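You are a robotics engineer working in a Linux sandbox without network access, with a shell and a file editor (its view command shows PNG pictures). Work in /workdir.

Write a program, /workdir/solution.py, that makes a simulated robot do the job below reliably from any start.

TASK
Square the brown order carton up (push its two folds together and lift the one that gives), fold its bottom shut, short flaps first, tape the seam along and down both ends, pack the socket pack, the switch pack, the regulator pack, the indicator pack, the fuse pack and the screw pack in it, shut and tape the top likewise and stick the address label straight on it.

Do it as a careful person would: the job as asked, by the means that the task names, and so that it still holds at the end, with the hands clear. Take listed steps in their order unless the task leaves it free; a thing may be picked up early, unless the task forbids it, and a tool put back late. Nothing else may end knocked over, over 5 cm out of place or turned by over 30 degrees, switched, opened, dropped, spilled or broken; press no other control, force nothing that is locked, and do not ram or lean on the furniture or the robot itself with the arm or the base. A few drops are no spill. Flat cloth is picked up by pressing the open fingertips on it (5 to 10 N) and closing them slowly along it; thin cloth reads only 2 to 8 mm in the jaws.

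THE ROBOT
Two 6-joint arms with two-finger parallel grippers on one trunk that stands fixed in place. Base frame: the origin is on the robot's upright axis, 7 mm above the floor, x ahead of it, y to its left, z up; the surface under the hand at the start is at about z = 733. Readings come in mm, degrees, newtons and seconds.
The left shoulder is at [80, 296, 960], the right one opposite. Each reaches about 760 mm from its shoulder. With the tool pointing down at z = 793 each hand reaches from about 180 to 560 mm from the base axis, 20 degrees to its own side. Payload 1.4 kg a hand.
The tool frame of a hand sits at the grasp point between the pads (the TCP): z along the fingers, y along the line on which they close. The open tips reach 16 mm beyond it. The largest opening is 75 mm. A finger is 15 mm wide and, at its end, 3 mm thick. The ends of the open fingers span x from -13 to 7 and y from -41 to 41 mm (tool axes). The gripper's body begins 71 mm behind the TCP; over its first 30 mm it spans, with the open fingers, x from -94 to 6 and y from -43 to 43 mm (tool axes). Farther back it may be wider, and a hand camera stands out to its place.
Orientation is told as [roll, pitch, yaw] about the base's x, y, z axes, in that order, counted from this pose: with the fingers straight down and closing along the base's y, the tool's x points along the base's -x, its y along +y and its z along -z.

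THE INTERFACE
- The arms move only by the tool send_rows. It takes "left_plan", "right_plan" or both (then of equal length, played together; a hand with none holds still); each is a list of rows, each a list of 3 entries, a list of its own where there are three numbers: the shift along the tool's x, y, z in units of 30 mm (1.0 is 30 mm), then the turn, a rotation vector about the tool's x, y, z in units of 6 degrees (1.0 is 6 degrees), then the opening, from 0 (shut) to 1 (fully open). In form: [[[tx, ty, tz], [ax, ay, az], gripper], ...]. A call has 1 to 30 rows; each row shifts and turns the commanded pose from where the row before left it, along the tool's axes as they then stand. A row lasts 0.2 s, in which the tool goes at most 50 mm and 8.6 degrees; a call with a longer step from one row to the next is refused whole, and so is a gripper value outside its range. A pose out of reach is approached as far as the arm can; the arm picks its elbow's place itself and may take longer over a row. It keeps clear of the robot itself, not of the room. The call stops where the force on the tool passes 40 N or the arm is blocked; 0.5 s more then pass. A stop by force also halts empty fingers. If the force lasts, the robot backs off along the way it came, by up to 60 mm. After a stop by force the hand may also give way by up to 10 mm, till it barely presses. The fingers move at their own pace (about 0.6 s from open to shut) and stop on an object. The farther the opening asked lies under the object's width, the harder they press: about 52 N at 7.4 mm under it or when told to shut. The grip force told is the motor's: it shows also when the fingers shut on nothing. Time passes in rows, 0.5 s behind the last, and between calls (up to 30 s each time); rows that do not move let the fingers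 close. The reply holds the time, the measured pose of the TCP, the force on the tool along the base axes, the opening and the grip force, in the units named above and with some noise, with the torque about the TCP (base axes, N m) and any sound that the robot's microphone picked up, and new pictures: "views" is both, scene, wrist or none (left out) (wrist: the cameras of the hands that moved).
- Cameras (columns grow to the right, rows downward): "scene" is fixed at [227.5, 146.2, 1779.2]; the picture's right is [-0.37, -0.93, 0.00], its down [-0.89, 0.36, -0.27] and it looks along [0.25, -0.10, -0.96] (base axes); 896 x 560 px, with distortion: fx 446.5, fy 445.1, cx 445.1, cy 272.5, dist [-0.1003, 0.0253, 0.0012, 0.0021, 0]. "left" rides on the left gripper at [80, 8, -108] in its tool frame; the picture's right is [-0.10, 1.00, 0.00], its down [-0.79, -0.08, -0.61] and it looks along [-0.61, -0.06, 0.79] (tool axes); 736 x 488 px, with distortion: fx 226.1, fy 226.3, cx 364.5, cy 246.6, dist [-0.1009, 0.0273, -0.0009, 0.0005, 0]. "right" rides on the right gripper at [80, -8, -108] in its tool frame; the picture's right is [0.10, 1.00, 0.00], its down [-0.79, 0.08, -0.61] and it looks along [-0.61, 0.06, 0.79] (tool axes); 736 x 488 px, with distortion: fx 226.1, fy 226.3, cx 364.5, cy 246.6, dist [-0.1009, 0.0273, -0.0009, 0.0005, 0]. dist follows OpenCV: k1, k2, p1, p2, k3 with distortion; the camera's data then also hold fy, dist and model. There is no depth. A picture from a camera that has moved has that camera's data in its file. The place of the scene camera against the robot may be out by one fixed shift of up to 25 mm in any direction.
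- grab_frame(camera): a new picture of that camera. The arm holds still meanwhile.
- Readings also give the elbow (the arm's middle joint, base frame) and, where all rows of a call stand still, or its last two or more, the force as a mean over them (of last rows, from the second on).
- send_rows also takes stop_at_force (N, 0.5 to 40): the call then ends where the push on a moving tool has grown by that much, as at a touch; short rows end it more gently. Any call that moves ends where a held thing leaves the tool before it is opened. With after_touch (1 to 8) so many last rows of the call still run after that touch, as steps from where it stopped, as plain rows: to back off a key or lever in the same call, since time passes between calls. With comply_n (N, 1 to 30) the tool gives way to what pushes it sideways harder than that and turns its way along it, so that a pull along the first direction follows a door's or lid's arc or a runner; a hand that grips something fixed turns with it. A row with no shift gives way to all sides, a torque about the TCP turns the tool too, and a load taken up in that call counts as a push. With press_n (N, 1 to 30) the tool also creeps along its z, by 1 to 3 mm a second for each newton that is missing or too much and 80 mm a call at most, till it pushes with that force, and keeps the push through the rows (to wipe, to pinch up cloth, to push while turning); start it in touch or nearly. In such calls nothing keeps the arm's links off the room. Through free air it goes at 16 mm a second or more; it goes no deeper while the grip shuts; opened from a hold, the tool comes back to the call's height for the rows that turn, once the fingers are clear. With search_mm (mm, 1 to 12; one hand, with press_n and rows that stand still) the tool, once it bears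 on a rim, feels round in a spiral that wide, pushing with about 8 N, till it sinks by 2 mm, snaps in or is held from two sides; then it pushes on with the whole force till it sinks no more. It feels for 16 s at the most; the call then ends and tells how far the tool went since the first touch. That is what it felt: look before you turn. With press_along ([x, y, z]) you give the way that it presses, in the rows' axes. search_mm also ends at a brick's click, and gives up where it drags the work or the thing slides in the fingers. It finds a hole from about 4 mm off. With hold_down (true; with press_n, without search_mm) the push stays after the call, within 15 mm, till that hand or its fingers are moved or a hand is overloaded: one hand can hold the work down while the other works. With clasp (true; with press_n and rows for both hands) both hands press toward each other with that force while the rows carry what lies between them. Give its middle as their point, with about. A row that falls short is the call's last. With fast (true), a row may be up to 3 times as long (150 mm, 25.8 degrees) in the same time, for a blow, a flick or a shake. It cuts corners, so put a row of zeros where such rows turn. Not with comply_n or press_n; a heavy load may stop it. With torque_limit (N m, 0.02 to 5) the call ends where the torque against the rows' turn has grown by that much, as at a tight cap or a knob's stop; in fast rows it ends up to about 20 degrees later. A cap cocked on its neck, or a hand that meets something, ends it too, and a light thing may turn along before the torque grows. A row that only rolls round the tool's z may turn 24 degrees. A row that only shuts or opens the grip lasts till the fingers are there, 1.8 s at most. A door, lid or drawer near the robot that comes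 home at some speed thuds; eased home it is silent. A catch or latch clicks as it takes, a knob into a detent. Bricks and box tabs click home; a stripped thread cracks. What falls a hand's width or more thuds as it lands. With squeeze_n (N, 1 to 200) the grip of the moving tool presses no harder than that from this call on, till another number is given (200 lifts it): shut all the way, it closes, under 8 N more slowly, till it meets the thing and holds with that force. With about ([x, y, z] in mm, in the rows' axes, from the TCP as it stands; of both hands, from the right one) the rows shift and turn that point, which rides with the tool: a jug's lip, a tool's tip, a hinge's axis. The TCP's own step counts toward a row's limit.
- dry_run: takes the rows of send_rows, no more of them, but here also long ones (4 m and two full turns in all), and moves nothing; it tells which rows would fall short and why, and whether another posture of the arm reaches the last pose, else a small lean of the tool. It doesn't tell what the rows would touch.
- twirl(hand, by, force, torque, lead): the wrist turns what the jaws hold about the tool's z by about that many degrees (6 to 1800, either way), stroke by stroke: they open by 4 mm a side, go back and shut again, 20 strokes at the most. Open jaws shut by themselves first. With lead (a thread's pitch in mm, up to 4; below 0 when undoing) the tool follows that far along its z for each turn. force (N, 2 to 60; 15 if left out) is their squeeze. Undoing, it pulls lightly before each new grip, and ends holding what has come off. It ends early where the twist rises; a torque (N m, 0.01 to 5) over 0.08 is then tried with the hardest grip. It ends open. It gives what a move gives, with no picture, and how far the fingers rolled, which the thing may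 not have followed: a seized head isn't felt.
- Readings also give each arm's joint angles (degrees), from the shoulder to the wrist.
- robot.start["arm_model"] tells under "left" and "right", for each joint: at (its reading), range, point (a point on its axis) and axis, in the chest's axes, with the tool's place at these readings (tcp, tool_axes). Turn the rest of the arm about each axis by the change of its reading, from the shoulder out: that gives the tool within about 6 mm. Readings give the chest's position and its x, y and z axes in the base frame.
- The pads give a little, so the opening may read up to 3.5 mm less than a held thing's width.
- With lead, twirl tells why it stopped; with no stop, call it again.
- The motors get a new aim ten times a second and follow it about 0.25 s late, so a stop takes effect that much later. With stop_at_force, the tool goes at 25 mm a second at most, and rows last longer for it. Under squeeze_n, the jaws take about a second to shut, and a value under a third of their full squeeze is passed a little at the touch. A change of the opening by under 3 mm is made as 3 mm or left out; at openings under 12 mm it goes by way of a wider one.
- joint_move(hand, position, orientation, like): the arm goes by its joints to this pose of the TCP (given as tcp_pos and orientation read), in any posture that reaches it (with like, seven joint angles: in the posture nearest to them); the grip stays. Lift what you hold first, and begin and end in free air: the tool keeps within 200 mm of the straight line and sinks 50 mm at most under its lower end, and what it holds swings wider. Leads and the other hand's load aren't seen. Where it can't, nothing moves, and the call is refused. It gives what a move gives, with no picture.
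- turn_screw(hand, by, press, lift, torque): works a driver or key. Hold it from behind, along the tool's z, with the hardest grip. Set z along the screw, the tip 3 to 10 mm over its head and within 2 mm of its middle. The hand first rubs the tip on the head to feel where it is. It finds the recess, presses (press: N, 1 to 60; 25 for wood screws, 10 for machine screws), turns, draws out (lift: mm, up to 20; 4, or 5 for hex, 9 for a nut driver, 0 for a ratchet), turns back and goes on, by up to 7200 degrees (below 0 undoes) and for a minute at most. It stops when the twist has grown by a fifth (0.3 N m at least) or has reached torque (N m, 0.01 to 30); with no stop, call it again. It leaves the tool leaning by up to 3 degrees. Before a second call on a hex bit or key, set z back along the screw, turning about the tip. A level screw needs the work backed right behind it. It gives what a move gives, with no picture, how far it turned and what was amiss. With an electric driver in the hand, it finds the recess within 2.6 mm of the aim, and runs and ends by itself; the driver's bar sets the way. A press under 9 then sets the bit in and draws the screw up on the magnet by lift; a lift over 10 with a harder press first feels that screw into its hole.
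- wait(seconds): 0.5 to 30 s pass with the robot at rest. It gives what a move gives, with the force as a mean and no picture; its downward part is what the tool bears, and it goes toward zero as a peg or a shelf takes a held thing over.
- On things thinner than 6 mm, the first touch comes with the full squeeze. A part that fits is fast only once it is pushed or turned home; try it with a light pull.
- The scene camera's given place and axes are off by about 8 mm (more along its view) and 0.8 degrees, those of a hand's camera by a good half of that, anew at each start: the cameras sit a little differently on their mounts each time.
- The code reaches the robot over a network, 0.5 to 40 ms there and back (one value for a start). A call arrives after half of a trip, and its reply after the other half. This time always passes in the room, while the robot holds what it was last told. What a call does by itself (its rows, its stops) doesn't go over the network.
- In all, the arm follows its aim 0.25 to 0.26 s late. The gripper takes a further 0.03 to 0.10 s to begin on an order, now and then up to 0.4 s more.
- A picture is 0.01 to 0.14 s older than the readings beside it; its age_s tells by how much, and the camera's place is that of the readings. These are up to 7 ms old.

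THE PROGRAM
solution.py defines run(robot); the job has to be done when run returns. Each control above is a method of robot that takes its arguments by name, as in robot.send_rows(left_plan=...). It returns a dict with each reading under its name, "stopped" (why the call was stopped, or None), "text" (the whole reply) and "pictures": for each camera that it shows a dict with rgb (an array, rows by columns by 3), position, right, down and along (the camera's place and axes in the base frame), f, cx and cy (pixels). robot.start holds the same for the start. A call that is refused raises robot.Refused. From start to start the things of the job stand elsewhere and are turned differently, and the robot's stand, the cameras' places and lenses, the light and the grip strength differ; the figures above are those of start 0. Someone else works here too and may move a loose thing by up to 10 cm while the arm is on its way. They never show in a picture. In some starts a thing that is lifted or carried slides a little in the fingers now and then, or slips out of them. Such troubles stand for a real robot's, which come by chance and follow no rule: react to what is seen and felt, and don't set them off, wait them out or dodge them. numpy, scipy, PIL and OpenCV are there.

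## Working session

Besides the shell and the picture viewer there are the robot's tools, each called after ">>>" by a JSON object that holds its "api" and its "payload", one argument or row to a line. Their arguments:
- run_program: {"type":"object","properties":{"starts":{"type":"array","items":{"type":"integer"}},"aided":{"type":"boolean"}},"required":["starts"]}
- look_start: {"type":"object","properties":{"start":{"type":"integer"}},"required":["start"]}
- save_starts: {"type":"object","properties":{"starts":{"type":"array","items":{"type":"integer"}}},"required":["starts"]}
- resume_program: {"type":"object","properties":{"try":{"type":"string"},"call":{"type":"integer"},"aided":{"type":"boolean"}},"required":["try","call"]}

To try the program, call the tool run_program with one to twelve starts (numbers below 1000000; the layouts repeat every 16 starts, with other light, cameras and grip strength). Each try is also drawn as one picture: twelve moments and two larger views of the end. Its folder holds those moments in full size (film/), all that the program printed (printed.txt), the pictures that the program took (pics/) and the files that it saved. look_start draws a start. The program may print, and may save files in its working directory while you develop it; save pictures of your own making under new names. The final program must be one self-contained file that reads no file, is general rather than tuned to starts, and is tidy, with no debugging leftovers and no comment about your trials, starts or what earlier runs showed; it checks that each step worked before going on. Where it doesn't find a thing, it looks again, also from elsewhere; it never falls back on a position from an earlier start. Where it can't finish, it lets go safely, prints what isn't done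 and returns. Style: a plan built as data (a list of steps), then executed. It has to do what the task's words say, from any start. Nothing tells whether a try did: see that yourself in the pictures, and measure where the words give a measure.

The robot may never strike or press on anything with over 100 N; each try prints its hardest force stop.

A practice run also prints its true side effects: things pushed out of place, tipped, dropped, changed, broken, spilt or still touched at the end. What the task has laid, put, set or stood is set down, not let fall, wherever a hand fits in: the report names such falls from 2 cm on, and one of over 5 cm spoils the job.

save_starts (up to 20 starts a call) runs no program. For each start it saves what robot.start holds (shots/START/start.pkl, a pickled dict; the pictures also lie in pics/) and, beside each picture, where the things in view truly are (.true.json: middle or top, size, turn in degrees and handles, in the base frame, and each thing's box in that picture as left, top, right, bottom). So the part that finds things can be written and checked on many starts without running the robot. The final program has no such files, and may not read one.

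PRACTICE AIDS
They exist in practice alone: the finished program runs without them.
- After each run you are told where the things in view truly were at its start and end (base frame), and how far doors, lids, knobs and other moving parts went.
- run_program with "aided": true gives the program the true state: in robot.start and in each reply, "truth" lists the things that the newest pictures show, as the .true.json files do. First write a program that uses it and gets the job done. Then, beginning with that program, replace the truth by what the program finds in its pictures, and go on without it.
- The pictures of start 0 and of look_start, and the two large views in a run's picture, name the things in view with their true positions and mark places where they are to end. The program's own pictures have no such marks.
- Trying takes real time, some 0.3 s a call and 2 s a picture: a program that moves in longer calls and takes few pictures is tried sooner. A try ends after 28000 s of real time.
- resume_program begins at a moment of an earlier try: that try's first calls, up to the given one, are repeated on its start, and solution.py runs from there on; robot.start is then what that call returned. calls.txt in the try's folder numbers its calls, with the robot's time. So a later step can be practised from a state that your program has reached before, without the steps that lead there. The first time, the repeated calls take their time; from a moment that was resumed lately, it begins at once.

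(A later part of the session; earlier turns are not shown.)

>>> {"api": "run_program", "payload": {
  "starts": [304,305,307,309,310,311,312,313,314,315,318,319]
}}

```text
start 304: the program ran to its end; ended at 1439 s after 619 calls; force stops 0; side effects: none; picture: runs/137_start304/film.png
truly, at the start (base frame, mm): brown order carton middle [371.0, 14.0, 735.0], turned -99.0 degrees; socket pack middle [683.0, 281.0, 755.0], turned 1.0 degrees; brown order carton inside top [325.0, 21.0, 811.0], turned -99.0 degrees; switch pack middle [332.0, 279.0, 755.0], turned -162.0 degrees; regulator pack middle [335.0, 189.0, 754.0], turned -93.0 degrees; indicator pack middle [407.0, 377.0, 747.0], turned -108.0 degrees; fuse pack middle [540.0, 165.0, 749.0], turned 12.0 degrees; screw pack middle [500.0, 303.0, 748.0], turned -99.0 degrees; address label middle [388.0, -503.0, 808.0], turned -93.0 degrees; brown order carton back bottom flap middle [258.0, -120.0, 744.0], turned to 0.0 degrees (shut 90.0, open 0.0); brown order carton front bottom flap middle [281.0, 28.0, 735.0], turned to 0.0 degrees (shut 90.0, open 0.0); brown order carton left bottom flap middle [290.0, 62.0, 741.0], turned to 0.0 degrees (shut 90.0, open 0.0); brown order carton back wall middle [348.0, -134.0, 744.0], turned to 178.0 degrees (shut 90.0, open 0.0); brown order carton left wall middle [376.0, 48.0, 741.0], turned to 2.0 degrees (shut 90.0, open 0.0); brown order carton back top flap middle [438.0, -149.0, 744.0], turned to 0.0 degrees (shut 90.0, open 0.0); brown order carton front top flap middle [461.0, -1.0, 735.0], turned to 0.0 degrees (shut 90.0, open 0.0)
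truly, at the end (base frame, mm): brown order carton middle [489.0, -1.0, 788.0], turned -96.0 degrees; address label middle [439.0, 6.0, 843.0], turned -6.0 degrees; red tape gun middle [442.0, -308.0, 762.0], turned -17.0 degrees; label feeder middle [414.0, -505.0, 770.0], turned -93.0 degrees; brown order carton left top flap middle [422.0, 77.0, 837.0], turned to 90.6 degrees (shut 90.0, open 0.0); brown order carton left wall middle [424.0, 115.0, 788.0], turned to 87.4 degrees (shut 90.0, open 0.0); brown order carton right top flap middle [403.0, -69.0, 836.0], turned to 92.0 degrees (shut 90.0, open 0.0); brown order carton right wall middle [400.0, -107.0, 788.0], turned to 87.4 degrees (shut 90.0, open 0.0); brown order carton back top flap middle [374.0, 5.0, 841.0], turned to 90.2 degrees (shut 90.0, open 0.0); brown order carton front top flap middle [451.0, 3.0, 841.0], turned to 90.1 degrees (shut 90.0, open 0.0); brown order carton back wall middle [336.0, 9.0, 788.0], turned to 92.6 degrees (shut 90.0, open 0.0)
truly, parts that move: brown order carton back bottom flap turns from 90 (shut) to 0 (open) degrees: 0 at the start, 0 to 90.4 on the way, 90 at the end; brown order carton front bottom flap turns from 90 (shut) to 0 (open) degrees: 0 at the start, 0 to 90.3 on the way, 90 at the end; brown order carton left bottom flap turns from 90 (shut) to 0 (open) degrees: 0 at the start, 0 to 149.1 on the way, 89.7 at the end; brown order carton back wall turns from 90 (shut) to 0 (open) degrees: 178 at the start, 45 to 178 on the way, 92.6 at the end; brown order carton left wall turns from 90 (shut) to 0 (open) degrees: 2 at the start, 2 to 135 on the way, 87.4 at the end; brown order carton back top flap turns from 90 (shut) to 0 (open) degrees: 0 at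 the start, 0 to 90.4 on the way, 90.2 at the end; brown order carton front top flap turns from 90 (shut) to 0 (open) degrees: 0 at the start, 0 to 90.4 on the way, 90.1 at the end; brown order carton left top flap turns from 90 (shut) to 0 (open) degrees: 0 at the start, -0.7 to 149.4 on the way, 90.6 at the end
move the packs aside: the jaws closed to 1 mm on the indicator pack
pack the indicator pack: stopped in row 8 (left hand): the held thing left the tool; the commanded pose is now the measured one
pack the fuse pack: stopped in row 5 (left hand): the held thing left the tool; the commanded pose is now the measured one

start 305: the program ran to its end; ended at 1460 s after 645 calls; force stops 0; side effects: none; picture: runs/137_start305/film.png
truly, at the start (base frame, mm): brown order carton middle [482.0, 87.0, 745.0], turned -107.0 degrees; socket pack middle [334.0, 183.0, 765.0], turned -130.0 degrees; brown order carton inside top [437.0, 101.0, 822.0], turned -107.0 degrees; switch pack middle [493.0, 296.0, 765.0], turned -165.0 degrees; regulator pack middle [672.0, 69.0, 764.0], turned 118.0 degrees; indicator pack middle [610.0, 266.0, 757.0], turned -176.0 degrees; fuse pack middle [698.0, 335.0, 759.0], turned 173.0 degrees; screw pack middle [688.0, -26.0, 758.0], turned -125.0 degrees; address label middle [605.0, -518.0, 818.0], turned -98.0 degrees; brown order carton back bottom flap middle [351.0, -29.0, 754.0], turned to 0.0 degrees (shut 90.0, open 0.0); brown order carton left bottom flap middle [408.0, 147.0, 751.0], turned to 0.0 degrees (shut 90.0, open 0.0); brown order carton back wall middle [438.0, -56.0, 754.0], turned to 178.0 degrees (shut 90.0, open 0.0); brown order carton front bottom flap middle [394.0, 114.0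, 745.0], turned to 0.0 degrees (shut 90.0, open 0.0); brown order carton left wall middle [492.0, 121.0, 751.0], turned to 2.0 degrees (shut 90.0, open 0.0); brown order carton back top flap middle [525.0, -83.0, 754.0], turned to 0.0 degrees (shut 90.0, open 0.0); brown order carton left top flap middle [576.0, 95.0, 751.0], turned to 0.0 degrees (shut 90.0, open 0.0)
truly, at the end (base frame, mm): brown order carton middle [494.0, -7.0, 798.0], turned -96.0 degrees; address label middle [441.0, -1.0, 853.0], turned -5.0 degrees; red tape gun middle [478.0, -354.0, 772.0], turned 1.0 degrees; brown order carton right top flap middle [408.0, -75.0, 847.0], turned to 90.0 degrees (shut 90.0, open 0.0); brown order carton right wall middle [405.0, -114.0, 798.0], turned to 87.4 degrees (shut 90.0, open 0.0); brown order carton left top flap middle [427.0, 71.0, 847.0], turned to 91.0 degrees (shut 90.0, open 0.0); brown order carton left wall middle [429.0, 109.0, 798.0], turned to 87.4 degrees (shut 90.0, open 0.0); label feeder middle [631.0, -521.0, 781.0], turned -98.0 degrees; brown order carton back top flap middle [379.0, -1.0, 851.0], turned to 90.2 degrees (shut 90.0, open 0.0); brown order carton front top flap middle [456.0, -3.0, 851.0], turned to 90.3 degrees (shut 90.0, open 0.0); brown order carton back wall middle [341.0, 3.0, 798.0], turned to 92.6 degrees (shut 90.0, open 0.0)
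truly, parts that move: brown order carton back bottom flap turns from 90 (shut) to 0 (open) degrees: 0 at the start, 0 to 90.3 on the way, 90 at the end; brown order carton left bottom flap turns from 90 (shut) to 0 (open) degrees: 0 at the start, 0 to 151.4 on the way, 89.7 at the end; brown order carton back wall turns from 90 (shut) to 0 (open) degrees: 178 at the start, 45 to 178 on the way, 92.6 at the end; brown order carton front bottom flap turns from 90 (shut) to 0 (open) degrees: 0 at the start, 0 to 90.4 on the way, 90 at the end; brown order carton left wall turns from 90 (shut) to 0 (open) degrees: 2 at the start, 2 to 135 on the way, 87.4 at the end; brown order carton back top flap turns from 90 (shut) to 0 (open) degrees: 0 at the start, -0.2 to 90.3 on the way, 90.2 at the end; brown order carton left top flap turns from 90 (shut) to 0 (open) degrees: 0 at the start, -1.1 to 150.4 on the way, 91 at the end; brown order carton front top flap turns from 90 (shut) to 0 (open) degrees: 0 at the start, -0.3 to 90.3 on the way, 90.3 at the end
pack the regulator pack: stopped in row 5 (left hand): the held thing left the tool; the commanded pose is now the measured one
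pack the regulator pack: the regulator pack has slipped

start 307: the program ran to its end; ended at 1412 s after 606 calls; force stops 0; side effects: none; picture: runs/137_start307/film.png
truly, at the start (base frame, mm): socket pack middle [319.0, 279.0, 762.0], turned 144.0 degrees; brown order carton inside top [369.0, 22.0, 818.0], turned -114.0 degrees; switch pack middle [273.0, 141.0, 762.0], turned 161.0 degrees; regulator pack middle [410.0, 268.0, 761.0], turned -109.0 degrees; indicator pack middle [453.0, 406.0, 754.0], turned -92.0 degrees; fuse pack middle [268.0, 378.0, 756.0], turned 94.0 degrees; screw pack middle [555.0, 176.0, 755.0], turned -34.0 degrees; address label middle [388.0, -479.0, 815.0], turned -94.0 degrees; brown order carton back bottom flap middle [268.0, -97.0, 751.0], turned to 0.0 degrees (shut 90.0, open 0.0); brown order carton front bottom flap middle [329.0, 40.0, 742.0], turned to 0.0 degrees (shut 90.0, open 0.0); brown order carton right bottom flap middle [257.0, -131.0, 744.0], turned to -0.0 degrees (shut 90.0, open 0.0); brown order carton left bottom flap middle [346.0, 70.0, 748.0], turned to 0.0 degrees (shut 90.0, open 0.0); brown order carton back wall middle [351.0, -134.0, 751.0], turned to 178.0 degrees (shut 90.0, open 0.0); brown order carton right wall middle [337.0, -167.0, 744.0], turned to 2.0 degrees (shut 90.0, open 0.0); brown order carton left wall middle [426.0, 35.0, 748.0], turned to 2.0 degrees (shut 90.0, open 0.0); brown order carton back top flap middle [435.0, -171.0, 751.0], turned to 0.0 degrees (shut 90.0, open 0.0)
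truly, at the end (base frame, mm): brown order carton middle [490.0, 4.0, 795.0], turned -90.0 degrees; address label middle [438.0, 6.0, 850.0], turned 1.0 degrees; label feeder middle [413.0, -481.0, 777.0], turned -94.0 degrees; red tape gun middle [498.0, -341.0, 769.0], turned -1.0 degrees; brown order carton right top flap middle [412.0, -73.0, 843.0], turned to 91.7 degrees (shut 90.0, open 0.0); brown order carton left top flap middle [414.0, 75.0, 843.0], turned to 91.7 degrees (shut 90.0, open 0.0); brown order carton left wall middle [413.0, 113.0, 795.0], turned to 87.4 degrees (shut 90.0, open 0.0); brown order carton right wall middle [413.0, -111.0, 795.0], turned to 87.4 degrees (shut 90.0, open 0.0); brown order carton back top flap middle [374.0, -2.0, 848.0], turned to 90.2 degrees (shut 90.0, open 0.0); brown order carton front top flap middle [452.0, 4.0, 848.0], turned to 90.2 degrees (shut 90.0, open 0.0); brown order carton back wall middle [336.0, -2.0, 795.0], turned to 92.6 degrees (shut 90.0, open 0.0)
truly, parts that move: brown order carton back bottom flap turns from 90 (shut) to 0 (open) degrees: 0 at the start, 0 to 90.4 on the way, 90 at the end; brown order carton front bottom flap turns from 90 (shut) to 0 (open) degrees: 0 at the start, 0 to 90.4 on the way, 90 at the end; brown order carton right bottom flap turns from 90 (shut) to 0 (open) degrees: -0 at the start, -0 to 151 on the way, 89.7 at the end; brown order carton left bottom flap turns from 90 (shut) to 0 (open) degrees: 0 at the start, 0 to 152.9 on the way, 89.7 at the end; brown order carton back wall turns from 90 (shut) to 0 (open) degrees: 178 at the start, 45 to 178 on the way, 92.6 at the end; brown order carton right wall turns from 90 (shut) to 0 (open) degrees: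 2 at the start, 2 to 135 on the way, 87.4 at the end; brown order carton left wall turns from 90 (shut) to 0 (open) degrees: 2 at the start, 2 to 135 on the way, 87.4 at the end; brown order carton back top flap turns from 90 (shut) to 0 (open) degrees: 0 at the start, 0 to 90.4 on the way, 90.2 at the end
pack the switch pack: the switch pack lies elsewhere now
pack the regulator pack: stopped in row 5 (left hand): the held thing left the tool; the commanded pose is now the measured one

start 309: the program ran to its end; ended at 1403 s after 617 calls; force stops 0; side effects: none; picture: runs/137_start309/film.png
truly, at the start (base frame, mm): brown order carton middle [426.0, 162.0, 750.0], turned -88.0 degrees; socket pack middle [473.0, 557.0, 770.0], turned 34.0 degrees; brown order carton inside top [379.0, 161.0, 826.0], turned -88.0 degrees; switch pack middle [337.0, 404.0, 770.0], turned -160.0 degrees; regulator pack middle [625.0, 460.0, 769.0], turned 81.0 degrees; indicator pack middle [448.0, 366.0, 762.0], turned -151.0 degrees; fuse pack middle [607.0, 355.0, 764.0], turned 84.0 degrees; screw pack middle [641.0, 280.0, 763.0], turned 57.0 degrees; address label middle [515.0, -336.0, 823.0], turned -105.0 degrees; brown order carton back bottom flap middle [339.0, 10.0, 759.0], turned to 0.0 degrees (shut 90.0, open 0.0); brown order carton right bottom flap middle [344.0, -25.0, 752.0], turned to -0.0 degrees (shut 90.0, open 0.0); brown order carton front bottom flap middle [335.0, 160.0, 750.0], turned to 0.0 degrees (shut 90.0, open 0.0); brown order carton left bottom flap middle [338.0, 195.0, 756.0], turned to 0.0 degrees (shut 90.0, open 0.0); brown order carton back wall middle [430.0, 13.0, 759.0], turned to 178.0 degrees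 (shut 90.0, open 0.0); brown order carton right wall middle [431.0, -23.0, 752.0], turned to 2.0 degrees (shut 90.0, open 0.0); brown order carton left wall middle [425.0, 198.0, 756.0], turned to 2.0 degrees (shut 90.0, open 0.0)
truly, at the end (base frame, mm): brown order carton middle [483.0, 38.0, 803.0], turned -96.0 degrees; address label middle [434.0, 43.0, 858.0], turned -6.0 degrees; brown order carton left top flap middle [416.0, 116.0, 851.0], turned to 91.5 degrees (shut 90.0, open 0.0); label feeder middle [540.0, -343.0, 785.0], turned -105.0 degrees; brown order carton left wall middle [418.0, 154.0, 803.0], turned to 87.4 degrees (shut 90.0, open 0.0); brown order carton back top flap middle [367.0, 44.0, 856.0], turned to 90.2 degrees (shut 90.0, open 0.0); brown order carton front top flap middle [445.0, 42.0, 856.0], turned to 90.2 degrees (shut 90.0, open 0.0); brown order carton right wall middle [393.0, -68.0, 803.0], turned to 87.4 degrees (shut 90.0, open 0.0); brown order carton right top flap middle [396.0, -30.0, 850.0], turned to 92.6 degrees (shut 90.0, open 0.0); brown order carton back wall middle [329.0, 49.0, 803.0], turned to 92.6 degrees (shut 90.0, open 0.0); red tape gun middle [591.0, -125.0, 777.0], turned 16.0 degrees
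truly, parts that move: brown order carton back bottom flap turns from 90 (shut) to 0 (open) degrees: 0 at the start, 0 to 90.4 on the way, 90 at the end; brown order carton right bottom flap turns from 90 (shut) to 0 (open) degrees: -0 at the start, -0 to 153 on the way, 89.7 at the end; brown order carton front bottom flap turns from 90 (shut) to 0 (open) degrees: 0 at the start, 0 to 90.4 on the way, 90 at the end; brown order carton left bottom flap turns from 90 (shut) to 0 (open) degrees: 0 at the start, 0 to 153.4 on the way, 89.7 at the end; brown order carton back wall turns from 90 (shut) to 0 (open) degrees: 178 at the start, 45 to 178 on the way, 92.6 at the end; brown order carton right wall turns from 90 (shut) to 0 (open) degrees: 2 at the start, 2 to 135 on the way, 87.4 at the end; brown order carton left wall turns from 90 (shut) to 0 (open) degrees: 2 at the start, 2 to 135 on the way, 87.4 at the end; brown order carton left top flap turns from 90 (shut) to 0 (open) degrees: 0 at the start, -1.5 to 151.2 on the way, 91.5 at the end

start 310: the program ran to its end; ended at 1459 s after 627 calls; force stops 0; side effects: none; picture: runs/137_start310/film.png
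truly, at the start (base frame, mm): brown order carton middle [427.0, 55.0, 744.0], turned -86.0 degrees; socket pack middle [499.0, 358.0, 765.0], turned -110.0 degrees; brown order carton inside top [380.0, 51.0, 821.0], turned -86.0 degrees; switch pack middle [389.0, 435.0, 765.0], turned -139.0 degrees; regulator pack middle [399.0, 272.0, 764.0], turned 33.0 degrees; indicator pack middle [494.0, 244.0, 757.0], turned -35.0 degrees; fuse pack middle [601.0, 265.0, 759.0], turned 12.0 degrees; screw pack middle [277.0, 410.0, 758.0], turned -1.0 degrees; address label middle [443.0, -443.0, 818.0], turned -88.0 degrees; brown order carton back bottom flap middle [346.0, -101.0, 753.0], turned to 0.0 degrees (shut 90.0, open 0.0); brown order carton right bottom flap middle [353.0, -136.0, 747.0], turned to -0.0 degrees (shut 90.0, open 0.0); brown order carton front bottom flap middle [336.0, 48.0, 744.0], turned to 0.0 degrees (shut 90.0, open 0.0); brown order carton left bottom flap middle [338.0, 84.0, 751.0], turned to 0.0 degrees (shut 90.0, open 0.0); brown order carton back wall middle [437.0, -95.0, 753.0], turned to 178.0 degrees (shut 90.0, open 0.0); brown order carton left wall middle [425.0, 90.0, 751.0], turned to 2.0 degrees (shut 90.0, open 0.0); red tape gun middle [414.0, -272.0, 772.0], turned 3.0 degrees
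truly, at the end (base frame, mm): brown order carton middle [487.0, 0.0, 797.0], turned -95.0 degrees; address label middle [440.0, 3.0, 853.0], turned -5.0 degrees; label feeder middle [469.0, -442.0, 780.0], turned -88.0 degrees; red tape gun middle [417.0, -269.0, 772.0], turned 3.0 degrees; brown order carton left top flap middle [418.0, 77.0, 846.0], turned to 90.7 degrees (shut 90.0, open 0.0); brown order carton left wall middle [420.0, 115.0, 798.0], turned to 87.4 degrees (shut 90.0, open 0.0); brown order carton right top flap middle [403.0, -70.0, 846.0], turned to 91.5 degrees (shut 90.0, open 0.0); brown order carton right wall middle [401.0, -108.0, 798.0], turned to 87.4 degrees (shut 90.0, open 0.0); brown order carton back top flap middle [372.0, 4.0, 851.0], turned to 90.2 degrees (shut 90.0, open 0.0); brown order carton front top flap middle [449.0, 4.0, 850.0], turned to 90.3 degrees (shut 90.0, open 0.0); brown order carton back wall middle [334.0, 7.0, 798.0], turned to 92.6 degrees (shut 90.0, open 0.0)
truly, parts that move: brown order carton back bottom flap turns from 90 (shut) to 0 (open) degrees: 0 at the start, 0 to 90.4 on the way, 90 at the end; brown order carton right bottom flap turns from 90 (shut) to 0 (open) degrees: -0 at the start, -0 to 152.2 on the way, 89.7 at the end; brown order carton front bottom flap turns from 90 (shut) to 0 (open) degrees: 0 at the start, 0 to 90.4 on the way, 90 at the end; brown order carton left bottom flap turns from 90 (shut) to 0 (open) degrees: 0 at the start, 0 to 152 on the way, 89.7 at the end; brown order carton back wall turns from 90 (shut) to 0 (open) degrees: 178 at the start, 45 to 178 on the way, 92.6 at the end; brown order carton left wall turns from 90 (shut) to 0 (open) degrees: 2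 at the start, 2 to 135 on the way, 87.4 at the end; brown order carton right top flap turns from 90 (shut) to 0 (open) degrees: -0 at the start, -0 to 150.9 on the way, 91.5 at the end; brown order carton left top flap turns from 90 (shut) to 0 (open) degrees: 0 at the start, -1.5 to 149.8 on the way, 90.7 at the end
tape the bottom seam: the tape gun has slid in the jaws
pack the regulator pack: stopped in row 5 (left hand): the held thing left the tool; the commanded pose is now the measured one
put the tape gun back: the tape gun is not back in its place

start 311: the program ran to its end; ended at 1354 s after 585 calls; force stops 0; side effects: none; picture: runs/137_start311/film.png
truly, at the start (base frame, mm): brown order carton middle [314.0, 146.0, 734.0], turned -55.0 degrees; socket pack middle [158.0, 512.0, 754.0], turned -73.0 degrees; brown order carton inside top [276.0, 119.0, 811.0], turned -55.0 degrees; switch pack middle [406.0, 405.0, 754.0], turned -135.0 degrees; regulator pack middle [310.0, 585.0, 753.0], turned 178.0 degrees; indicator pack middle [225.0, 329.0, 746.0], turned -134.0 degrees; fuse pack middle [532.0, 191.0, 748.0], turned 92.0 degrees; screw pack middle [502.0, 482.0, 747.0], turned 4.0 degrees; address label middle [589.0, -313.0, 808.0], turned -112.0 degrees; brown order carton front bottom flap middle [240.0, 93.0, 734.0], turned to 0.0 degrees (shut 90.0, open 0.0); brown order carton back bottom flap middle [327.0, -29.0, 743.0], turned to 0.0 degrees (shut 90.0, open 0.0); brown order carton left bottom flap middle [222.0, 124.0, 741.0], turned to 0.0 degrees (shut 90.0, open 0.0); brown order carton back wall middle [401.0, 24.0, 743.0], turned to 178.0 degrees (shut 90.0, open 0.0); brown order carton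 left wall middle [294.0, 175.0, 741.0], turned to 2.0 degrees (shut 90.0, open 0.0); brown order carton front top flap middle [389.0, 199.0, 734.0], turned to 0.0 degrees (shut 90.0, open 0.0); brown order carton left top flap middle [365.0, 225.0, 741.0], turned to 0.0 degrees (shut 90.0, open 0.0)
truly, at the end (base frame, mm): brown order carton middle [490.0, 112.0, 787.0], turned -97.0 degrees; address label middle [439.0, 120.0, 842.0], turned -7.0 degrees; brown order carton left top flap middle [424.0, 191.0, 836.0], turned to 91.5 degrees (shut 90.0, open 0.0); brown order carton left wall middle [427.0, 229.0, 787.0], turned to 87.4 degrees (shut 90.0, open 0.0); brown order carton back top flap middle [375.0, 120.0, 840.0], turned to 90.2 degrees (shut 90.0, open 0.0); brown order carton front top flap middle [452.0, 117.0, 840.0], turned to 90.1 degrees (shut 90.0, open 0.0); label feeder middle [613.0, -323.0, 770.0], turned -112.0 degrees; brown order carton back wall middle [337.0, 124.0, 787.0], turned to 92.6 degrees (shut 90.0, open 0.0); brown order carton right top flap middle [403.0, 45.0, 836.0], turned to 91.6 degrees (shut 90.0, open 0.0); red tape gun middle [492.0, -116.0, 761.0], turned 6.0 degrees; carton leaflet middle [727.0, 180.0, 865.0], turned -82.0 degrees; brown order carton right wall middle [400.0, 7.0, 787.0], turned to 87.4 degrees (shut 90.0, open 0.0)
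truly, parts that move: brown order carton front bottom flap turns from 90 (shut) to 0 (open) degrees: 0 at the start, 0 to 90.3 on the way, 90.2 at the end; brown order carton back bottom flap turns from 90 (shut) to 0 (open) degrees: 0 at the start, 0 to 90.4 on the way, 90 at the end; brown order carton left bottom flap turns from 90 (shut) to 0 (open) degrees: 0 at the start, 0 to 149.5 on the way, 89.7 at the end; brown order carton back wall turns from 90 (shut) to 0 (open) degrees: 178 at the start, 45 to 178 on the way, 92.6 at the end; brown order carton left wall turns from 90 (shut) to 0 (open) degrees: 2 at the start, 2 to 135 on the way, 87.4 at the end; brown order carton front top flap turns from 90 (shut) to 0 (open) degrees: 0 at the start, 0 to 90.4 on the way, 90.1 at the end; brown order carton left top flap turns from 90 (shut) to 0 (open) degrees: 0 at the start, -1.5 to 151 on the way, 91.5 at the end; brown order carton back top flap turns from 90 (shut) to 0 (open) degrees: 0 at the start, -0.1 to 90.4 on the way, 90.2 at the end
move the packs aside: the jaws closed to 0 mm on the fuse pack

start 312: the program ran to its end; ended at 1339 s after 575 calls; force stops 0; side effects: none; picture: runs/137_start312/film.png
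truly, at the start (base frame, mm): brown order carton middle [393.0, 168.0, 751.0], turned -67.0 degrees; socket pack middle [450.0, 486.0, 771.0], turned -56.0 degrees; brown order carton inside top [349.0, 149.0, 827.0], turned -67.0 degrees; switch pack middle [317.0, 369.0, 771.0], turned -98.0 degrees; regulator pack middle [627.0, 375.0, 770.0], turned -23.0 degrees; indicator pack middle [718.0, 209.0, 763.0], turned 36.0 degrees; fuse pack middle [604.0, 243.0, 765.0], turned -67.0 degrees; screw pack middle [532.0, 324.0, 764.0], turned 2.0 degrees; address label middle [369.0, -438.0, 824.0], turned -90.0 degrees; brown order carton back bottom flap middle [368.0, -6.0, 760.0], turned to 0.0 degrees (shut 90.0, open 0.0); brown order carton front bottom flap middle [309.0, 132.0, 751.0], turned to 0.0 degrees (shut 90.0, open 0.0); brown order carton left bottom flap middle [298.0, 165.0, 757.0], turned to 0.0 degrees (shut 90.0, open 0.0); brown order carton back wall middle [452.0, 30.0, 760.0], turned to 178.0 degrees (shut 90.0, open 0.0); brown order carton left wall middle [379.0, 200.0, 757.0], turned to 2.0 degrees (shut 90.0, open 0.0); brown order carton back top flap middle [536.0, 67.0, 760.0], turned to 0.0 degrees (shut 90.0, open 0.0); brown order carton left top flap middle [459.0, 235.0, 757.0], turned to 0.0 degrees (shut 90.0, open 0.0)
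truly, at the end (base frame, mm): brown order carton middle [487.0, 3.0, 804.0], turned -95.0 degrees; address label middle [438.0, 6.0, 860.0], turned -4.0 degrees; label feeder middle [395.0, -439.0, 786.0], turned -90.0 degrees; red tape gun middle [410.0, -264.0, 778.0], turned -12.0 degrees; brown order carton left top flap middle [418.0, 80.0, 852.0], turned to 92.2 degrees (shut 90.0, open 0.0); brown order carton left wall middle [419.0, 118.0, 804.0], turned to 87.4 degrees (shut 90.0, open 0.0); brown order carton right top flap middle [403.0, -67.0, 853.0], turned to 90.3 degrees (shut 90.0, open 0.0); brown order carton right wall middle [401.0, -105.0, 804.0], turned to 87.4 degrees (shut 90.0, open 0.0); brown order carton back top flap middle [371.0, 6.0, 857.0], turned to 90.2 degrees (shut 90.0, open 0.0); brown order carton front top flap middle [449.0, 6.0, 857.0], turned to 90.0 degrees (shut 90.0, open 0.0); brown order carton back wall middle [333.0, 9.0, 804.0], turned to 92.6 degrees (shut 90.0, open 0.0)
truly, parts that move: brown order carton back bottom flap turns from 90 (shut) to 0 (open) degrees: 0 at the start, 0 to 90.3 on the way, 90 at the end; brown order carton front bottom flap turns from 90 (shut) to 0 (open) degrees: 0 at the start, 0 to 90.4 on the way, 90 at the end; brown order carton left bottom flap turns from 90 (shut) to 0 (open) degrees: 0 at the start, 0 to 152.1 on the way, 89.7 at the end; brown order carton back wall turns from 90 (shut) to 0 (open) degrees: 178 at the start, 45 to 178 on the way, 92.6 at the end; brown order carton left wall turns from 90 (shut) to 0 (open) degrees: 2 at the start, 2 to 135 on the way, 87.4 at the end; brown order carton back top flap turns from 90 (shut) to 0 (open) degrees: 0 at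 the start, -0.2 to 90.4 on the way, 90.2 at the end; brown order carton left top flap turns from 90 (shut) to 0 (open) degrees: 0 at the start, -1.5 to 152.3 on the way, 92.2 at the end; brown order carton front top flap turns from 90 (shut) to 0 (open) degrees: 0 at the start, 0 to 90.4 on the way, 90 at the end
bring the packs within reach: the jaws closed to 0 mm on the fuse pack

start 313: the program ran to its end; ended at 1418 s after 635 calls; force stops 0; side effects: none; picture: runs/137_start313/film.png
truly, at the start (base frame, mm): brown order carton middle [393.0, 2.0, 735.0], turned -93.0 degrees; socket pack middle [305.0, 208.0, 755.0], turned -88.0 degrees; brown order carton inside top [346.0, 5.0, 811.0], turned -93.0 degrees; switch pack middle [317.0, 401.0, 755.0], turned 124.0 degrees; regulator pack middle [598.0, 79.0, 754.0], turned 57.0 degrees; indicator pack middle [490.0, 281.0, 747.0], turned 145.0 degrees; fuse pack middle [420.0, 174.0, 749.0], turned -61.0 degrees; screw pack middle [608.0, 161.0, 748.0], turned -24.0 degrees; address label middle [438.0, -506.0, 808.0], turned -93.0 degrees; brown order carton front bottom flap middle [302.0, 7.0, 735.0], turned to 0.0 degrees (shut 90.0, open 0.0); brown order carton left bottom flap middle [308.0, 42.0, 741.0], turned to 0.0 degrees (shut 90.0, open 0.0); brown order carton back bottom flap middle [293.0, -142.0, 744.0], turned to 0.0 degrees (shut 90.0, open 0.0); brown order carton left wall middle [395.0, 37.0, 741.0], turned to 2.0 degrees (shut 90.0, open 0.0); brown order carton back wall middle [384.0, -148.0, 744.0], turned to 178.0 degrees (shut 90.0, open 0.0); brown order carton front top flap middle [484.0, -3.0, 735.0], turned to 0.0 degrees (shut 90.0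, open 0.0); brown order carton left top flap middle [482.0, 32.0, 741.0], turned to 0.0 degrees (shut 90.0, open 0.0)
truly, at the end (base frame, mm): brown order carton middle [484.0, 8.0, 788.0], turned -94.0 degrees; address label middle [434.0, 11.0, 843.0], turned -3.0 degrees; red tape gun middle [376.0, -352.0, 762.0], turned -3.0 degrees; label feeder middle [464.0, -508.0, 770.0], turned -93.0 degrees; brown order carton left top flap middle [413.0, 83.0, 836.0], turned to 91.2 degrees (shut 90.0, open 0.0); brown order carton left wall middle [414.0, 121.0, 788.0], turned to 87.4 degrees (shut 90.0, open 0.0); brown order carton right top flap middle [401.0, -64.0, 835.0], turned to 92.7 degrees (shut 90.0, open 0.0); brown order carton right wall middle [400.0, -102.0, 788.0], turned to 87.4 degrees (shut 90.0, open 0.0); brown order carton back top flap middle [368.0, 9.0, 841.0], turned to 90.2 degrees (shut 90.0, open 0.0); brown order carton front top flap middle [446.0, 10.0, 841.0], turned to 90.2 degrees (shut 90.0, open 0.0); brown order carton back wall middle [330.0, 11.0, 788.0], turned to 92.6 degrees (shut 90.0, open 0.0)
truly, parts that move: brown order carton front bottom flap turns from 90 (shut) to 0 (open) degrees: 0 at the start, -1.5 to 90.4 on the way, 90 at the end; brown order carton left bottom flap turns from 90 (shut) to 0 (open) degrees: 0 at the start, 0 to 150.8 on the way, 89.7 at the end; brown order carton back bottom flap turns from 90 (shut) to 0 (open) degrees: 0 at the start, -1.5 to 90.4 on the way, 90 at the end; brown order carton left wall turns from 90 (shut) to 0 (open) degrees: 2 at the start, 2 to 135 on the way, 87.4 at the end; brown order carton back wall turns from 90 (shut) to 0 (open) degrees: 178 at the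 start, 45 to 178 on the way, 92.6 at the end; brown order carton front top flap turns from 90 (shut) to 0 (open) degrees: 0 at the start, 0 to 90.4 on the way, 90.2 at the end; brown order carton left top flap turns from 90 (shut) to 0 (open) degrees: 0 at the start, -1.5 to 150.5 on the way, 91.2 at the end; brown order carton back top flap turns from 90 (shut) to 0 (open) degrees: 0 at the start, 0 to 90.4 on the way, 90.2 at the end
The tape gun touched the label feeder.

start 314: the program ran to its end; ended at 1423 s after 638 calls; force stops 0; side effects: none; picture: runs/137_start314/film.png
truly, at the start (base frame, mm): brown order carton middle [489.0, 69.0, 736.0], turned -88.0 degrees; socket pack middle [602.0, 272.0, 756.0], turned 158.0 degrees; brown order carton inside top [442.0, 67.0, 813.0], turned -88.0 degrees; switch pack middle [410.0, 289.0, 756.0], turned -162.0 degrees; regulator pack middle [705.0, 265.0, 755.0], turned -99.0 degrees; indicator pack middle [496.0, 355.0, 748.0], turned 168.0 degrees; fuse pack middle [696.0, 123.0, 750.0], turned -18.0 degrees; screw pack middle [704.0, 338.0, 749.0], turned 59.0 degrees; address label middle [525.0, -463.0, 810.0], turned -125.0 degrees; brown order carton back bottom flap middle [404.0, -84.0, 745.0], turned to 0.0 degrees (shut 90.0, open 0.0); brown order carton front bottom flap middle [397.0, 65.0, 736.0], turned to 0.0 degrees (shut 90.0, open 0.0); brown order carton left bottom flap middle [400.0, 101.0, 743.0], turned to 0.0 degrees (shut 90.0, open 0.0); brown order carton back wall middle [495.0, -81.0, 745.0], turned to 178.0 degrees (shut 90.0, open 0.0); brown order carton left wall middle [487.0, 104.0, 743.0], turned to 2.0 degrees (shut 90.0, open 0.0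); brown order carton back top flap middle [586.0, -77.0, 745.0], turned to 0.0 degrees (shut 90.0, open 0.0); brown order carton front top flap middle [580.0, 73.0, 736.0], turned to 0.0 degrees (shut 90.0, open 0.0)
truly, at the end (base frame, mm): brown order carton middle [489.0, -6.0, 789.0], turned -98.0 degrees; address label middle [439.0, -1.0, 844.0], turned -8.0 degrees; label feeder middle [547.0, -478.0, 772.0], turned -125.0 degrees; brown order carton left top flap middle [424.0, 74.0, 839.0], turned to 90.0 degrees (shut 90.0, open 0.0); brown order carton left wall middle [427.0, 113.0, 789.0], turned to 87.4 degrees (shut 90.0, open 0.0); brown order carton right top flap middle [401.0, -71.0, 837.0], turned to 91.8 degrees (shut 90.0, open 0.0); brown order carton right wall middle [397.0, -109.0, 789.0], turned to 87.4 degrees (shut 90.0, open 0.0); red tape gun middle [584.0, -282.0, 763.0], turned 3.0 degrees; brown order carton back top flap middle [374.0, 4.0, 842.0], turned to 90.2 degrees (shut 90.0, open 0.0); brown order carton front top flap middle [451.0, 0.0, 842.0], turned to 90.3 degrees (shut 90.0, open 0.0); brown order carton back wall middle [336.0, 9.0, 789.0], turned to 92.6 degrees (shut 90.0, open 0.0)
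truly, parts that move: brown order carton back bottom flap turns from 90 (shut) to 0 (open) degrees: 0 at the start, 0 to 90.4 on the way, 90 at the end; brown order carton front bottom flap turns from 90 (shut) to 0 (open) degrees: 0 at the start, 0 to 90.4 on the way, 90 at the end; brown order carton left bottom flap turns from 90 (shut) to 0 (open) degrees: 0 at the start, 0 to 152.5 on the way, 89.7 at the end; brown order carton back wall turns from 90 (shut) to 0 (open) degrees: 178 at the start, 45 to 178 on the way, 92.6 at the end; brown order carton left wall turns from 90 (shut) to 0 (open) degrees: 2 at the start, 2 to 135 on the way, 87.4 at the end; brown order carton back top flap turns from 90 (shut) to 0 (open) degrees: 0 at the start, 0 to 90.4 on the way, 90.2 at the end; brown order carton front top flap turns from 90 (shut) to 0 (open) degrees: 0 at the start, 0 to 90.3 on the way, 90.3 at the end; brown order carton left top flap turns from 90 (shut) to 0 (open) degrees: 0 at the start, 0 to 147.8 on the way, 90 at the end
The tape gun touched the label feeder.
tape the top seam: stopped in row 5 (right hand): the held thing left the tool; the commanded pose is now the measured one

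start 315: the program ran to its end; ended at 1405 s after 593 calls; force stops 0; side effects: none; picture: runs/137_start315/film.png
truly, at the start (base frame, mm): socket pack middle [505.0, 566.0, 769.0], turned -94.0 degrees; brown order carton inside top [486.0, 242.0, 826.0], turned -89.0 degrees; switch pack middle [380.0, 609.0, 769.0], turned 8.0 degrees; regulator pack middle [670.0, 584.0, 768.0], turned 17.0 degrees; indicator pack middle [365.0, 399.0, 761.0], turned -156.0 degrees; fuse pack middle [399.0, 498.0, 763.0], turned 171.0 degrees; screw pack middle [717.0, 488.0, 762.0], turned -83.0 degrees; address label middle [726.0, -303.0, 823.0], turned -110.0 degrees; brown order carton back bottom flap middle [443.0, 92.0, 758.0], turned to 0.0 degrees (shut 90.0, open 0.0); brown order carton right bottom flap middle [447.0, 57.0, 752.0], turned to -0.0 degrees (shut 90.0, open 0.0); brown order carton left bottom flap middle [445.0, 277.0, 756.0], turned to 0.0 degrees (shut 90.0, open 0.0); brown order carton front bottom flap middle [442.0, 242.0, 749.0], turned to 0.0 degrees (shut 90.0, open 0.0); brown order carton back wall middle [534.0, 93.0, 758.0], turned to 178.0 degrees (shut 90.0, open 0.0); brown order carton right wall middle [535.0, 57.0, 752.0], turned to 2.0 degrees (shut 90.0, open 0.0); brown order carton left wall middle [533.0, 278.0, 756.0], turned to 2.0 degrees (shut 90.0, open 0.0); brown order carton left top flap middle [620.0, 278.0, 756.0], turned to 0.0 degrees (shut 90.0, open 0.0)
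truly, at the end (base frame, mm): brown order carton middle [535.0, 86.0, 802.0], turned -91.0 degrees; address label middle [484.0, 86.0, 857.0], turned -1.0 degrees; brown order carton left top flap middle [461.0, 158.0, 851.0], turned to 90.6 degrees (shut 90.0, open 0.0); brown order carton left wall middle [460.0, 196.0, 802.0], turned to 87.4 degrees (shut 90.0, open 0.0); brown order carton back top flap middle [419.0, 82.0, 855.0], turned to 90.2 degrees (shut 90.0, open 0.0); brown order carton front top flap middle [497.0, 87.0, 855.0], turned to 90.3 degrees (shut 90.0, open 0.0); brown order carton back wall middle [381.0, 82.0, 802.0], turned to 92.6 degrees (shut 90.0, open 0.0); brown order carton right top flap middle [455.0, 11.0, 850.0], turned to 92.3 degrees (shut 90.0, open 0.0); brown order carton right wall middle [456.0, -28.0, 802.0], turned to 87.4 degrees (shut 90.0, open 0.0); red tape gun middle [609.0, -112.0, 776.0], turned 20.0 degrees; label feeder middle [751.0, -312.0, 785.0], turned -110.0 degrees
truly, parts that move: brown order carton back bottom flap turns from 90 (shut) to 0 (open) degrees: 0 at the start, 0 to 90.4 on the way, 90 at the end; brown order carton right bottom flap turns from 90 (shut) to 0 (open) degrees: -0 at the start, -0 to 151.9 on the way, 89.7 at the end; brown order carton left bottom flap turns from 90 (shut) to 0 (open) degrees: 0 at the start, 0 to 150.3 on the way, 89.7 at the end; brown order carton front bottom flap turns from 90 (shut) to 0 (open) degrees: 0 at the start, 0 to 90.4 on the way, 90 at the end; brown order carton back wall turns from 90 (shut) to 0 (open) degrees: 178 at the start, 45 to 178 on the way, 92.6 at the end; brown order carton right wall turns from 90 (shut) to 0 (open) degrees: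 2 at the start, 2 to 135 on the way, 87.4 at the end; brown order carton left wall turns from 90 (shut) to 0 (open) degrees: 2 at the start, 2 to 135 on the way, 87.4 at the end; brown order carton left top flap turns from 90 (shut) to 0 (open) degrees: 0 at the start, -1.5 to 149.5 on the way, 90.6 at the end
pack the screw pack: the screw pack lies elsewhere now

start 318: the program ran to its end; ended at 1395 s after 607 calls; force stops 0; side effects: none; picture: runs/137_start318/film.png
truly, at the start (base frame, mm): brown order carton middle [449.0, 106.0, 746.0], turned -86.0 degrees; socket pack middle [414.0, 280.0, 766.0], turned -98.0 degrees; brown order carton inside top [402.0, 102.0, 822.0], turned -86.0 degrees; switch pack middle [490.0, 369.0, 766.0], turned -117.0 degrees; regulator pack middle [629.0, 290.0, 765.0], turned -155.0 degrees; indicator pack middle [432.0, 571.0, 758.0], turned -173.0 degrees; fuse pack middle [601.0, 383.0, 760.0], turned -119.0 degrees; screw pack middle [749.0, 438.0, 759.0], turned 49.0 degrees; address label middle [509.0, -388.0, 819.0], turned -107.0 degrees; brown order carton back bottom flap middle [369.0, -50.0, 755.0], turned to 0.0 degrees (shut 90.0, open 0.0); brown order carton front bottom flap middle [358.0, 99.0, 746.0], turned to 0.0 degrees (shut 90.0, open 0.0); brown order carton left bottom flap middle [359.0, 134.0, 752.0], turned to 0.0 degrees (shut 90.0, open 0.0); brown order carton back wall middle [460.0, -44.0, 755.0], turned to 178.0 degrees (shut 90.0, open 0.0); brown order carton left wall middle [447.0, 141.0, 752.0], turned to 2.0 degrees (shut 90.0, open 0.0); brown order carton back top flap middle [551.0, -37.0, 755.0], turned to 0.0 degrees (shut 90.0, open 0.0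); brown order carton front top flap middle [540.0, 113.0, 746.0], turned to 0.0 degrees (shut 90.0, open 0.0)
truly, at the end (base frame, mm): brown order carton middle [484.0, -3.0, 799.0], turned -97.0 degrees; address label middle [433.0, 8.0, 854.0], turned -7.0 degrees; label feeder middle [534.0, -395.0, 781.0], turned -107.0 degrees; brown order carton left top flap middle [418.0, 76.0, 848.0], turned to 90.1 degrees (shut 90.0, open 0.0); brown order carton left wall middle [421.0, 114.0, 799.0], turned to 87.4 degrees (shut 90.0, open 0.0); brown order carton right top flap middle [397.0, -70.0, 847.0], turned to 91.1 degrees (shut 90.0, open 0.0); brown order carton right wall middle [394.0, -108.0, 799.0], turned to 87.4 degrees (shut 90.0, open 0.0); red tape gun middle [569.0, -208.0, 773.0], turned 0.0 degrees; brown order carton back top flap middle [369.0, 5.0, 852.0], turned to 90.2 degrees (shut 90.0, open 0.0); brown order carton front top flap middle [446.0, 2.0, 852.0], turned to 90.3 degrees (shut 90.0, open 0.0); brown order carton back wall middle [331.0, 9.0, 799.0], turned to 92.6 degrees (shut 90.0, open 0.0)
truly, parts that move: brown order carton back bottom flap turns from 90 (shut) to 0 (open) degrees: 0 at the start, 0 to 90.4 on the way, 90 at the end; brown order carton front bottom flap turns from 90 (shut) to 0 (open) degrees: 0 at the start, 0 to 90.3 on the way, 90 at the end; brown order carton left bottom flap turns from 90 (shut) to 0 (open) degrees: 0 at the start, 0 to 149.2 on the way, 89.7 at the end; brown order carton back wall turns from 90 (shut) to 0 (open) degrees: 178 at the start, 45 to 178 on the way, 92.6 at the end; brown order carton left wall turns from 90 (shut) to 0 (open) degrees: 2 at the start, 2 to 135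 on the way, 87.4 at the end; brown order carton back top flap turns from 90 (shut) to 0 (open) degrees: 0 at the start, -0.1 to 90.3 on the way, 90.2 at the end; brown order carton front top flap turns from 90 (shut) to 0 (open) degrees: 0 at the start, 0 to 90.3 on the way, 90.3 at the end; brown order carton left top flap turns from 90 (shut) to 0 (open) degrees: 0 at the start, 0 to 148.9 on the way, 90.1 at the end

start 319: the program ran to its end; ended at 1339 s after 584 calls; force stops 0; side effects: none; picture: runs/137_start319/film.png
truly, at the start (base frame, mm): brown order carton middle [382.0, 189.0, 744.0], turned -46.0 degrees; socket pack middle [372.0, 440.0, 764.0], turned -16.0 degrees; brown order carton inside top [348.0, 156.0, 821.0], turned -46.0 degrees; switch pack middle [262.0, 466.0, 764.0], turned 74.0 degrees; regulator pack middle [414.0, 578.0, 763.0], turned -13.0 degrees; indicator pack middle [479.0, 477.0, 756.0], turned 143.0 degrees; fuse pack middle [529.0, 336.0, 758.0], turned 17.0 degrees; screw pack middle [584.0, 464.0, 757.0], turned 50.0 degrees; address label middle [469.0, -323.0, 817.0], turned -95.0 degrees; brown order carton front bottom flap middle [317.0, 125.0, 744.0], turned to 0.0 degrees (shut 90.0, open 0.0); brown order carton left bottom flap middle [295.0, 153.0, 750.0], turned to 0.0 degrees (shut 90.0, open 0.0); brown order carton left wall middle [357.0, 214.0, 750.0], turned to 2.0 degrees (shut 90.0, open 0.0); brown order carton back bottom flap middle [421.0, 18.0, 753.0], turned to 0.0 degrees (shut 90.0, open 0.0); brown order carton left top flap middle [420.0, 275.0, 750.0], turned to 0.0 degrees (shut 90.0, open 0.0); brown order carton front top flap middle [447.0, 253.0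, 744.0], turned to 0.0 degrees (shut 90.0, open 0.0); brown order carton back wall middle [487.0, 82.0, 753.0], turned to 178.0 degrees (shut 90.0, open 0.0)
truly, at the end (base frame, mm): brown order carton middle [492.0, 110.0, 797.0], turned -98.0 degrees; address label middle [444.0, 121.0, 852.0], turned -8.0 degrees; brown order carton left top flap middle [426.0, 190.0, 845.0], turned to 92.4 degrees (shut 90.0, open 0.0); brown order carton left wall middle [430.0, 228.0, 797.0], turned to 87.4 degrees (shut 90.0, open 0.0); label feeder middle [495.0, -325.0, 780.0], turned -95.0 degrees; brown order carton back top flap middle [376.0, 119.0, 850.0], turned to 90.2 degrees (shut 90.0, open 0.0); brown order carton front top flap middle [454.0, 115.0, 850.0], turned to 90.1 degrees (shut 90.0, open 0.0); brown order carton back wall middle [338.0, 124.0, 797.0], turned to 92.6 degrees (shut 90.0, open 0.0); brown order carton right top flap middle [404.0, 44.0, 846.0], turned to 90.9 degrees (shut 90.0, open 0.0); red tape gun middle [531.0, -100.0, 771.0], turned 17.0 degrees; brown order carton right wall middle [400.0, 6.0, 797.0], turned to 87.4 degrees (shut 90.0, open 0.0)
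truly, parts that move: brown order carton front bottom flap turns from 90 (shut) to 0 (open) degrees: 0 at the start, 0 to 90.4 on the way, 90 at the end; brown order carton left bottom flap turns from 90 (shut) to 0 (open) degrees: 0 at the start, 0 to 154.6 on the way, 89.7 at the end; brown order carton left wall turns from 90 (shut) to 0 (open) degrees: 2 at the start, 2 to 135 on the way, 87.4 at the end; brown order carton back bottom flap turns from 90 (shut) to 0 (open) degrees: 0 at the start, 0 to 90.4 on the way, 90 at the end; brown order carton left top flap turns from 90 (shut) to 0 (open) degrees: 0 at the start, -1.5 to 152.3 on the way, 92.4 at the end; brown order carton front top flap turns from 90 (shut) to 0 (open) degrees: 0 at the start, 0 to 90.4 on the way, 90.1 at the end; brown order carton back wall turns from 90 (shut) to 0 (open) degrees: 178 at the start, 45 to 178 on the way, 92.6 at the end; brown order carton back top flap turns from 90 (shut) to 0 (open) degrees: 0 at the start, 0 to 90.3 on the way, 90.2 at the end
tape the top seam: a pose was out of reach
```

```bash
cd /workdir && cat my/endm.py; python3 my/endm.py 137; ls my | tr '\n' ' '; for s in 304 305; do ls runs/137_start$s/pics | grep png | sed 's/.png//; s/_left/l/; s/_right/r/' | tr '\n' ' ' | cut -c330-; echo; done
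```

```text
import sys,glob,cv2,numpy as np,os
ims=[]
for d in sorted(glob.glob(f'/workdir/runs/{sys.argv[1]}_start*')):
    P=sorted(glob.glob(d+'/pics/*.png'),key=lambda f:(int(os.path.basename(f).split('_')[0]),f))[-2:]
    t=np.hstack([cv2.imread(p)[90:290,263:473] for p in P]); t=cv2.resize(t,None,fx=1.2,fy=1.2)
    cv2.putText(t,d.split('start')[-1],(3,16),0,.6,(0,255,255),2); ims.append(t)
ims+=[0*ims[0]]*(-len(ims)%3)
cv2.imwrite('/workdir/my/m.png',np.vstack([np.hstack(ims[i:i+3]) for i in range(0,len(ims),3)]))
a1.py a2.py all16.png board.png cal0.py cam.py dev.py dn.sh dr.py e1.py e2.py ed.py endm.py eq.py fl.sh fl1.py fl2.py fs.py fz.sh in1.py in2.py kin.py last.sh lay.py lf.py m.png m10.pkl m2.pkl m2.png m5.pkl ma.sh mk.py mo.sh mock.py mockx.py mockx0.py mont.py o10.txt o2.txt o5.txt off.py old ortho16.png pc1.py pc2.py pc3.py pk.py pp.py rep.py rl.py s1.py s10.py s11.py s12.py s2.py s3.py s4.py s5.py s6.py s7.py s8.py s9.py so.sh st.py sum.sh sv1.py sv2.py sv3.py sv4.py sv5.py sv6.py t1.py t2.py t4.py t5.py t6.py t7.py t8.py t9.py tp.py tr.sh trims.pkl v1.py v2.py x1.py x2.py x3.py x4.py x5.py x6.py x7.py x_cross.py x_drop.py x_edge.py x_log.py x_low.py x_peek.py x_real.py x_real2.py x_stage.py  234r 239l 239r 312l 312r 317l 317r 321l 321r 329l 329r 336l 336r 341l 341r 343l 348l 348r 359l 361l 366l 366r 377l 380l 386l 386r 394l 397l 407l 407r 409l 409r 411l 411r 413l 413r 415l 421l 421r 429l 431l 440l 440r 442l 442r 445l 445r 447l 447r 449l 454l 454r 464l 468l 474l 474r 482l 486l 486r 506l 506r 512l 512r 517l 517r 522l 522r 546l 546r 548r 553l 553r 625l 625r 629l 629r 634l 634r 636r 638l 638r 640r 649r 651r 658l 658r 660l 673l 673r 

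 336r 341l 341r 346l 346r 354l 354r 361l 361r 366l 366r 368l 374l 374r 385l 387l 392l 392r 402l 405l 407l 407r 409l 425l 425r 427l 427r 429l 429r 431l 431r 434l 439l 439r 447l 450l 457l 457r 465l 467l 472l 472r 483l 486l 492l 492r 500l 505l 505r 525l 525r 530l 530r 534l 534r 557l 557r 559r 572l 572r 643l 643r 648l 648r 653l 653r 657l 657r 659r 676r 678r 685l 685r 687l 700l 700r 
```

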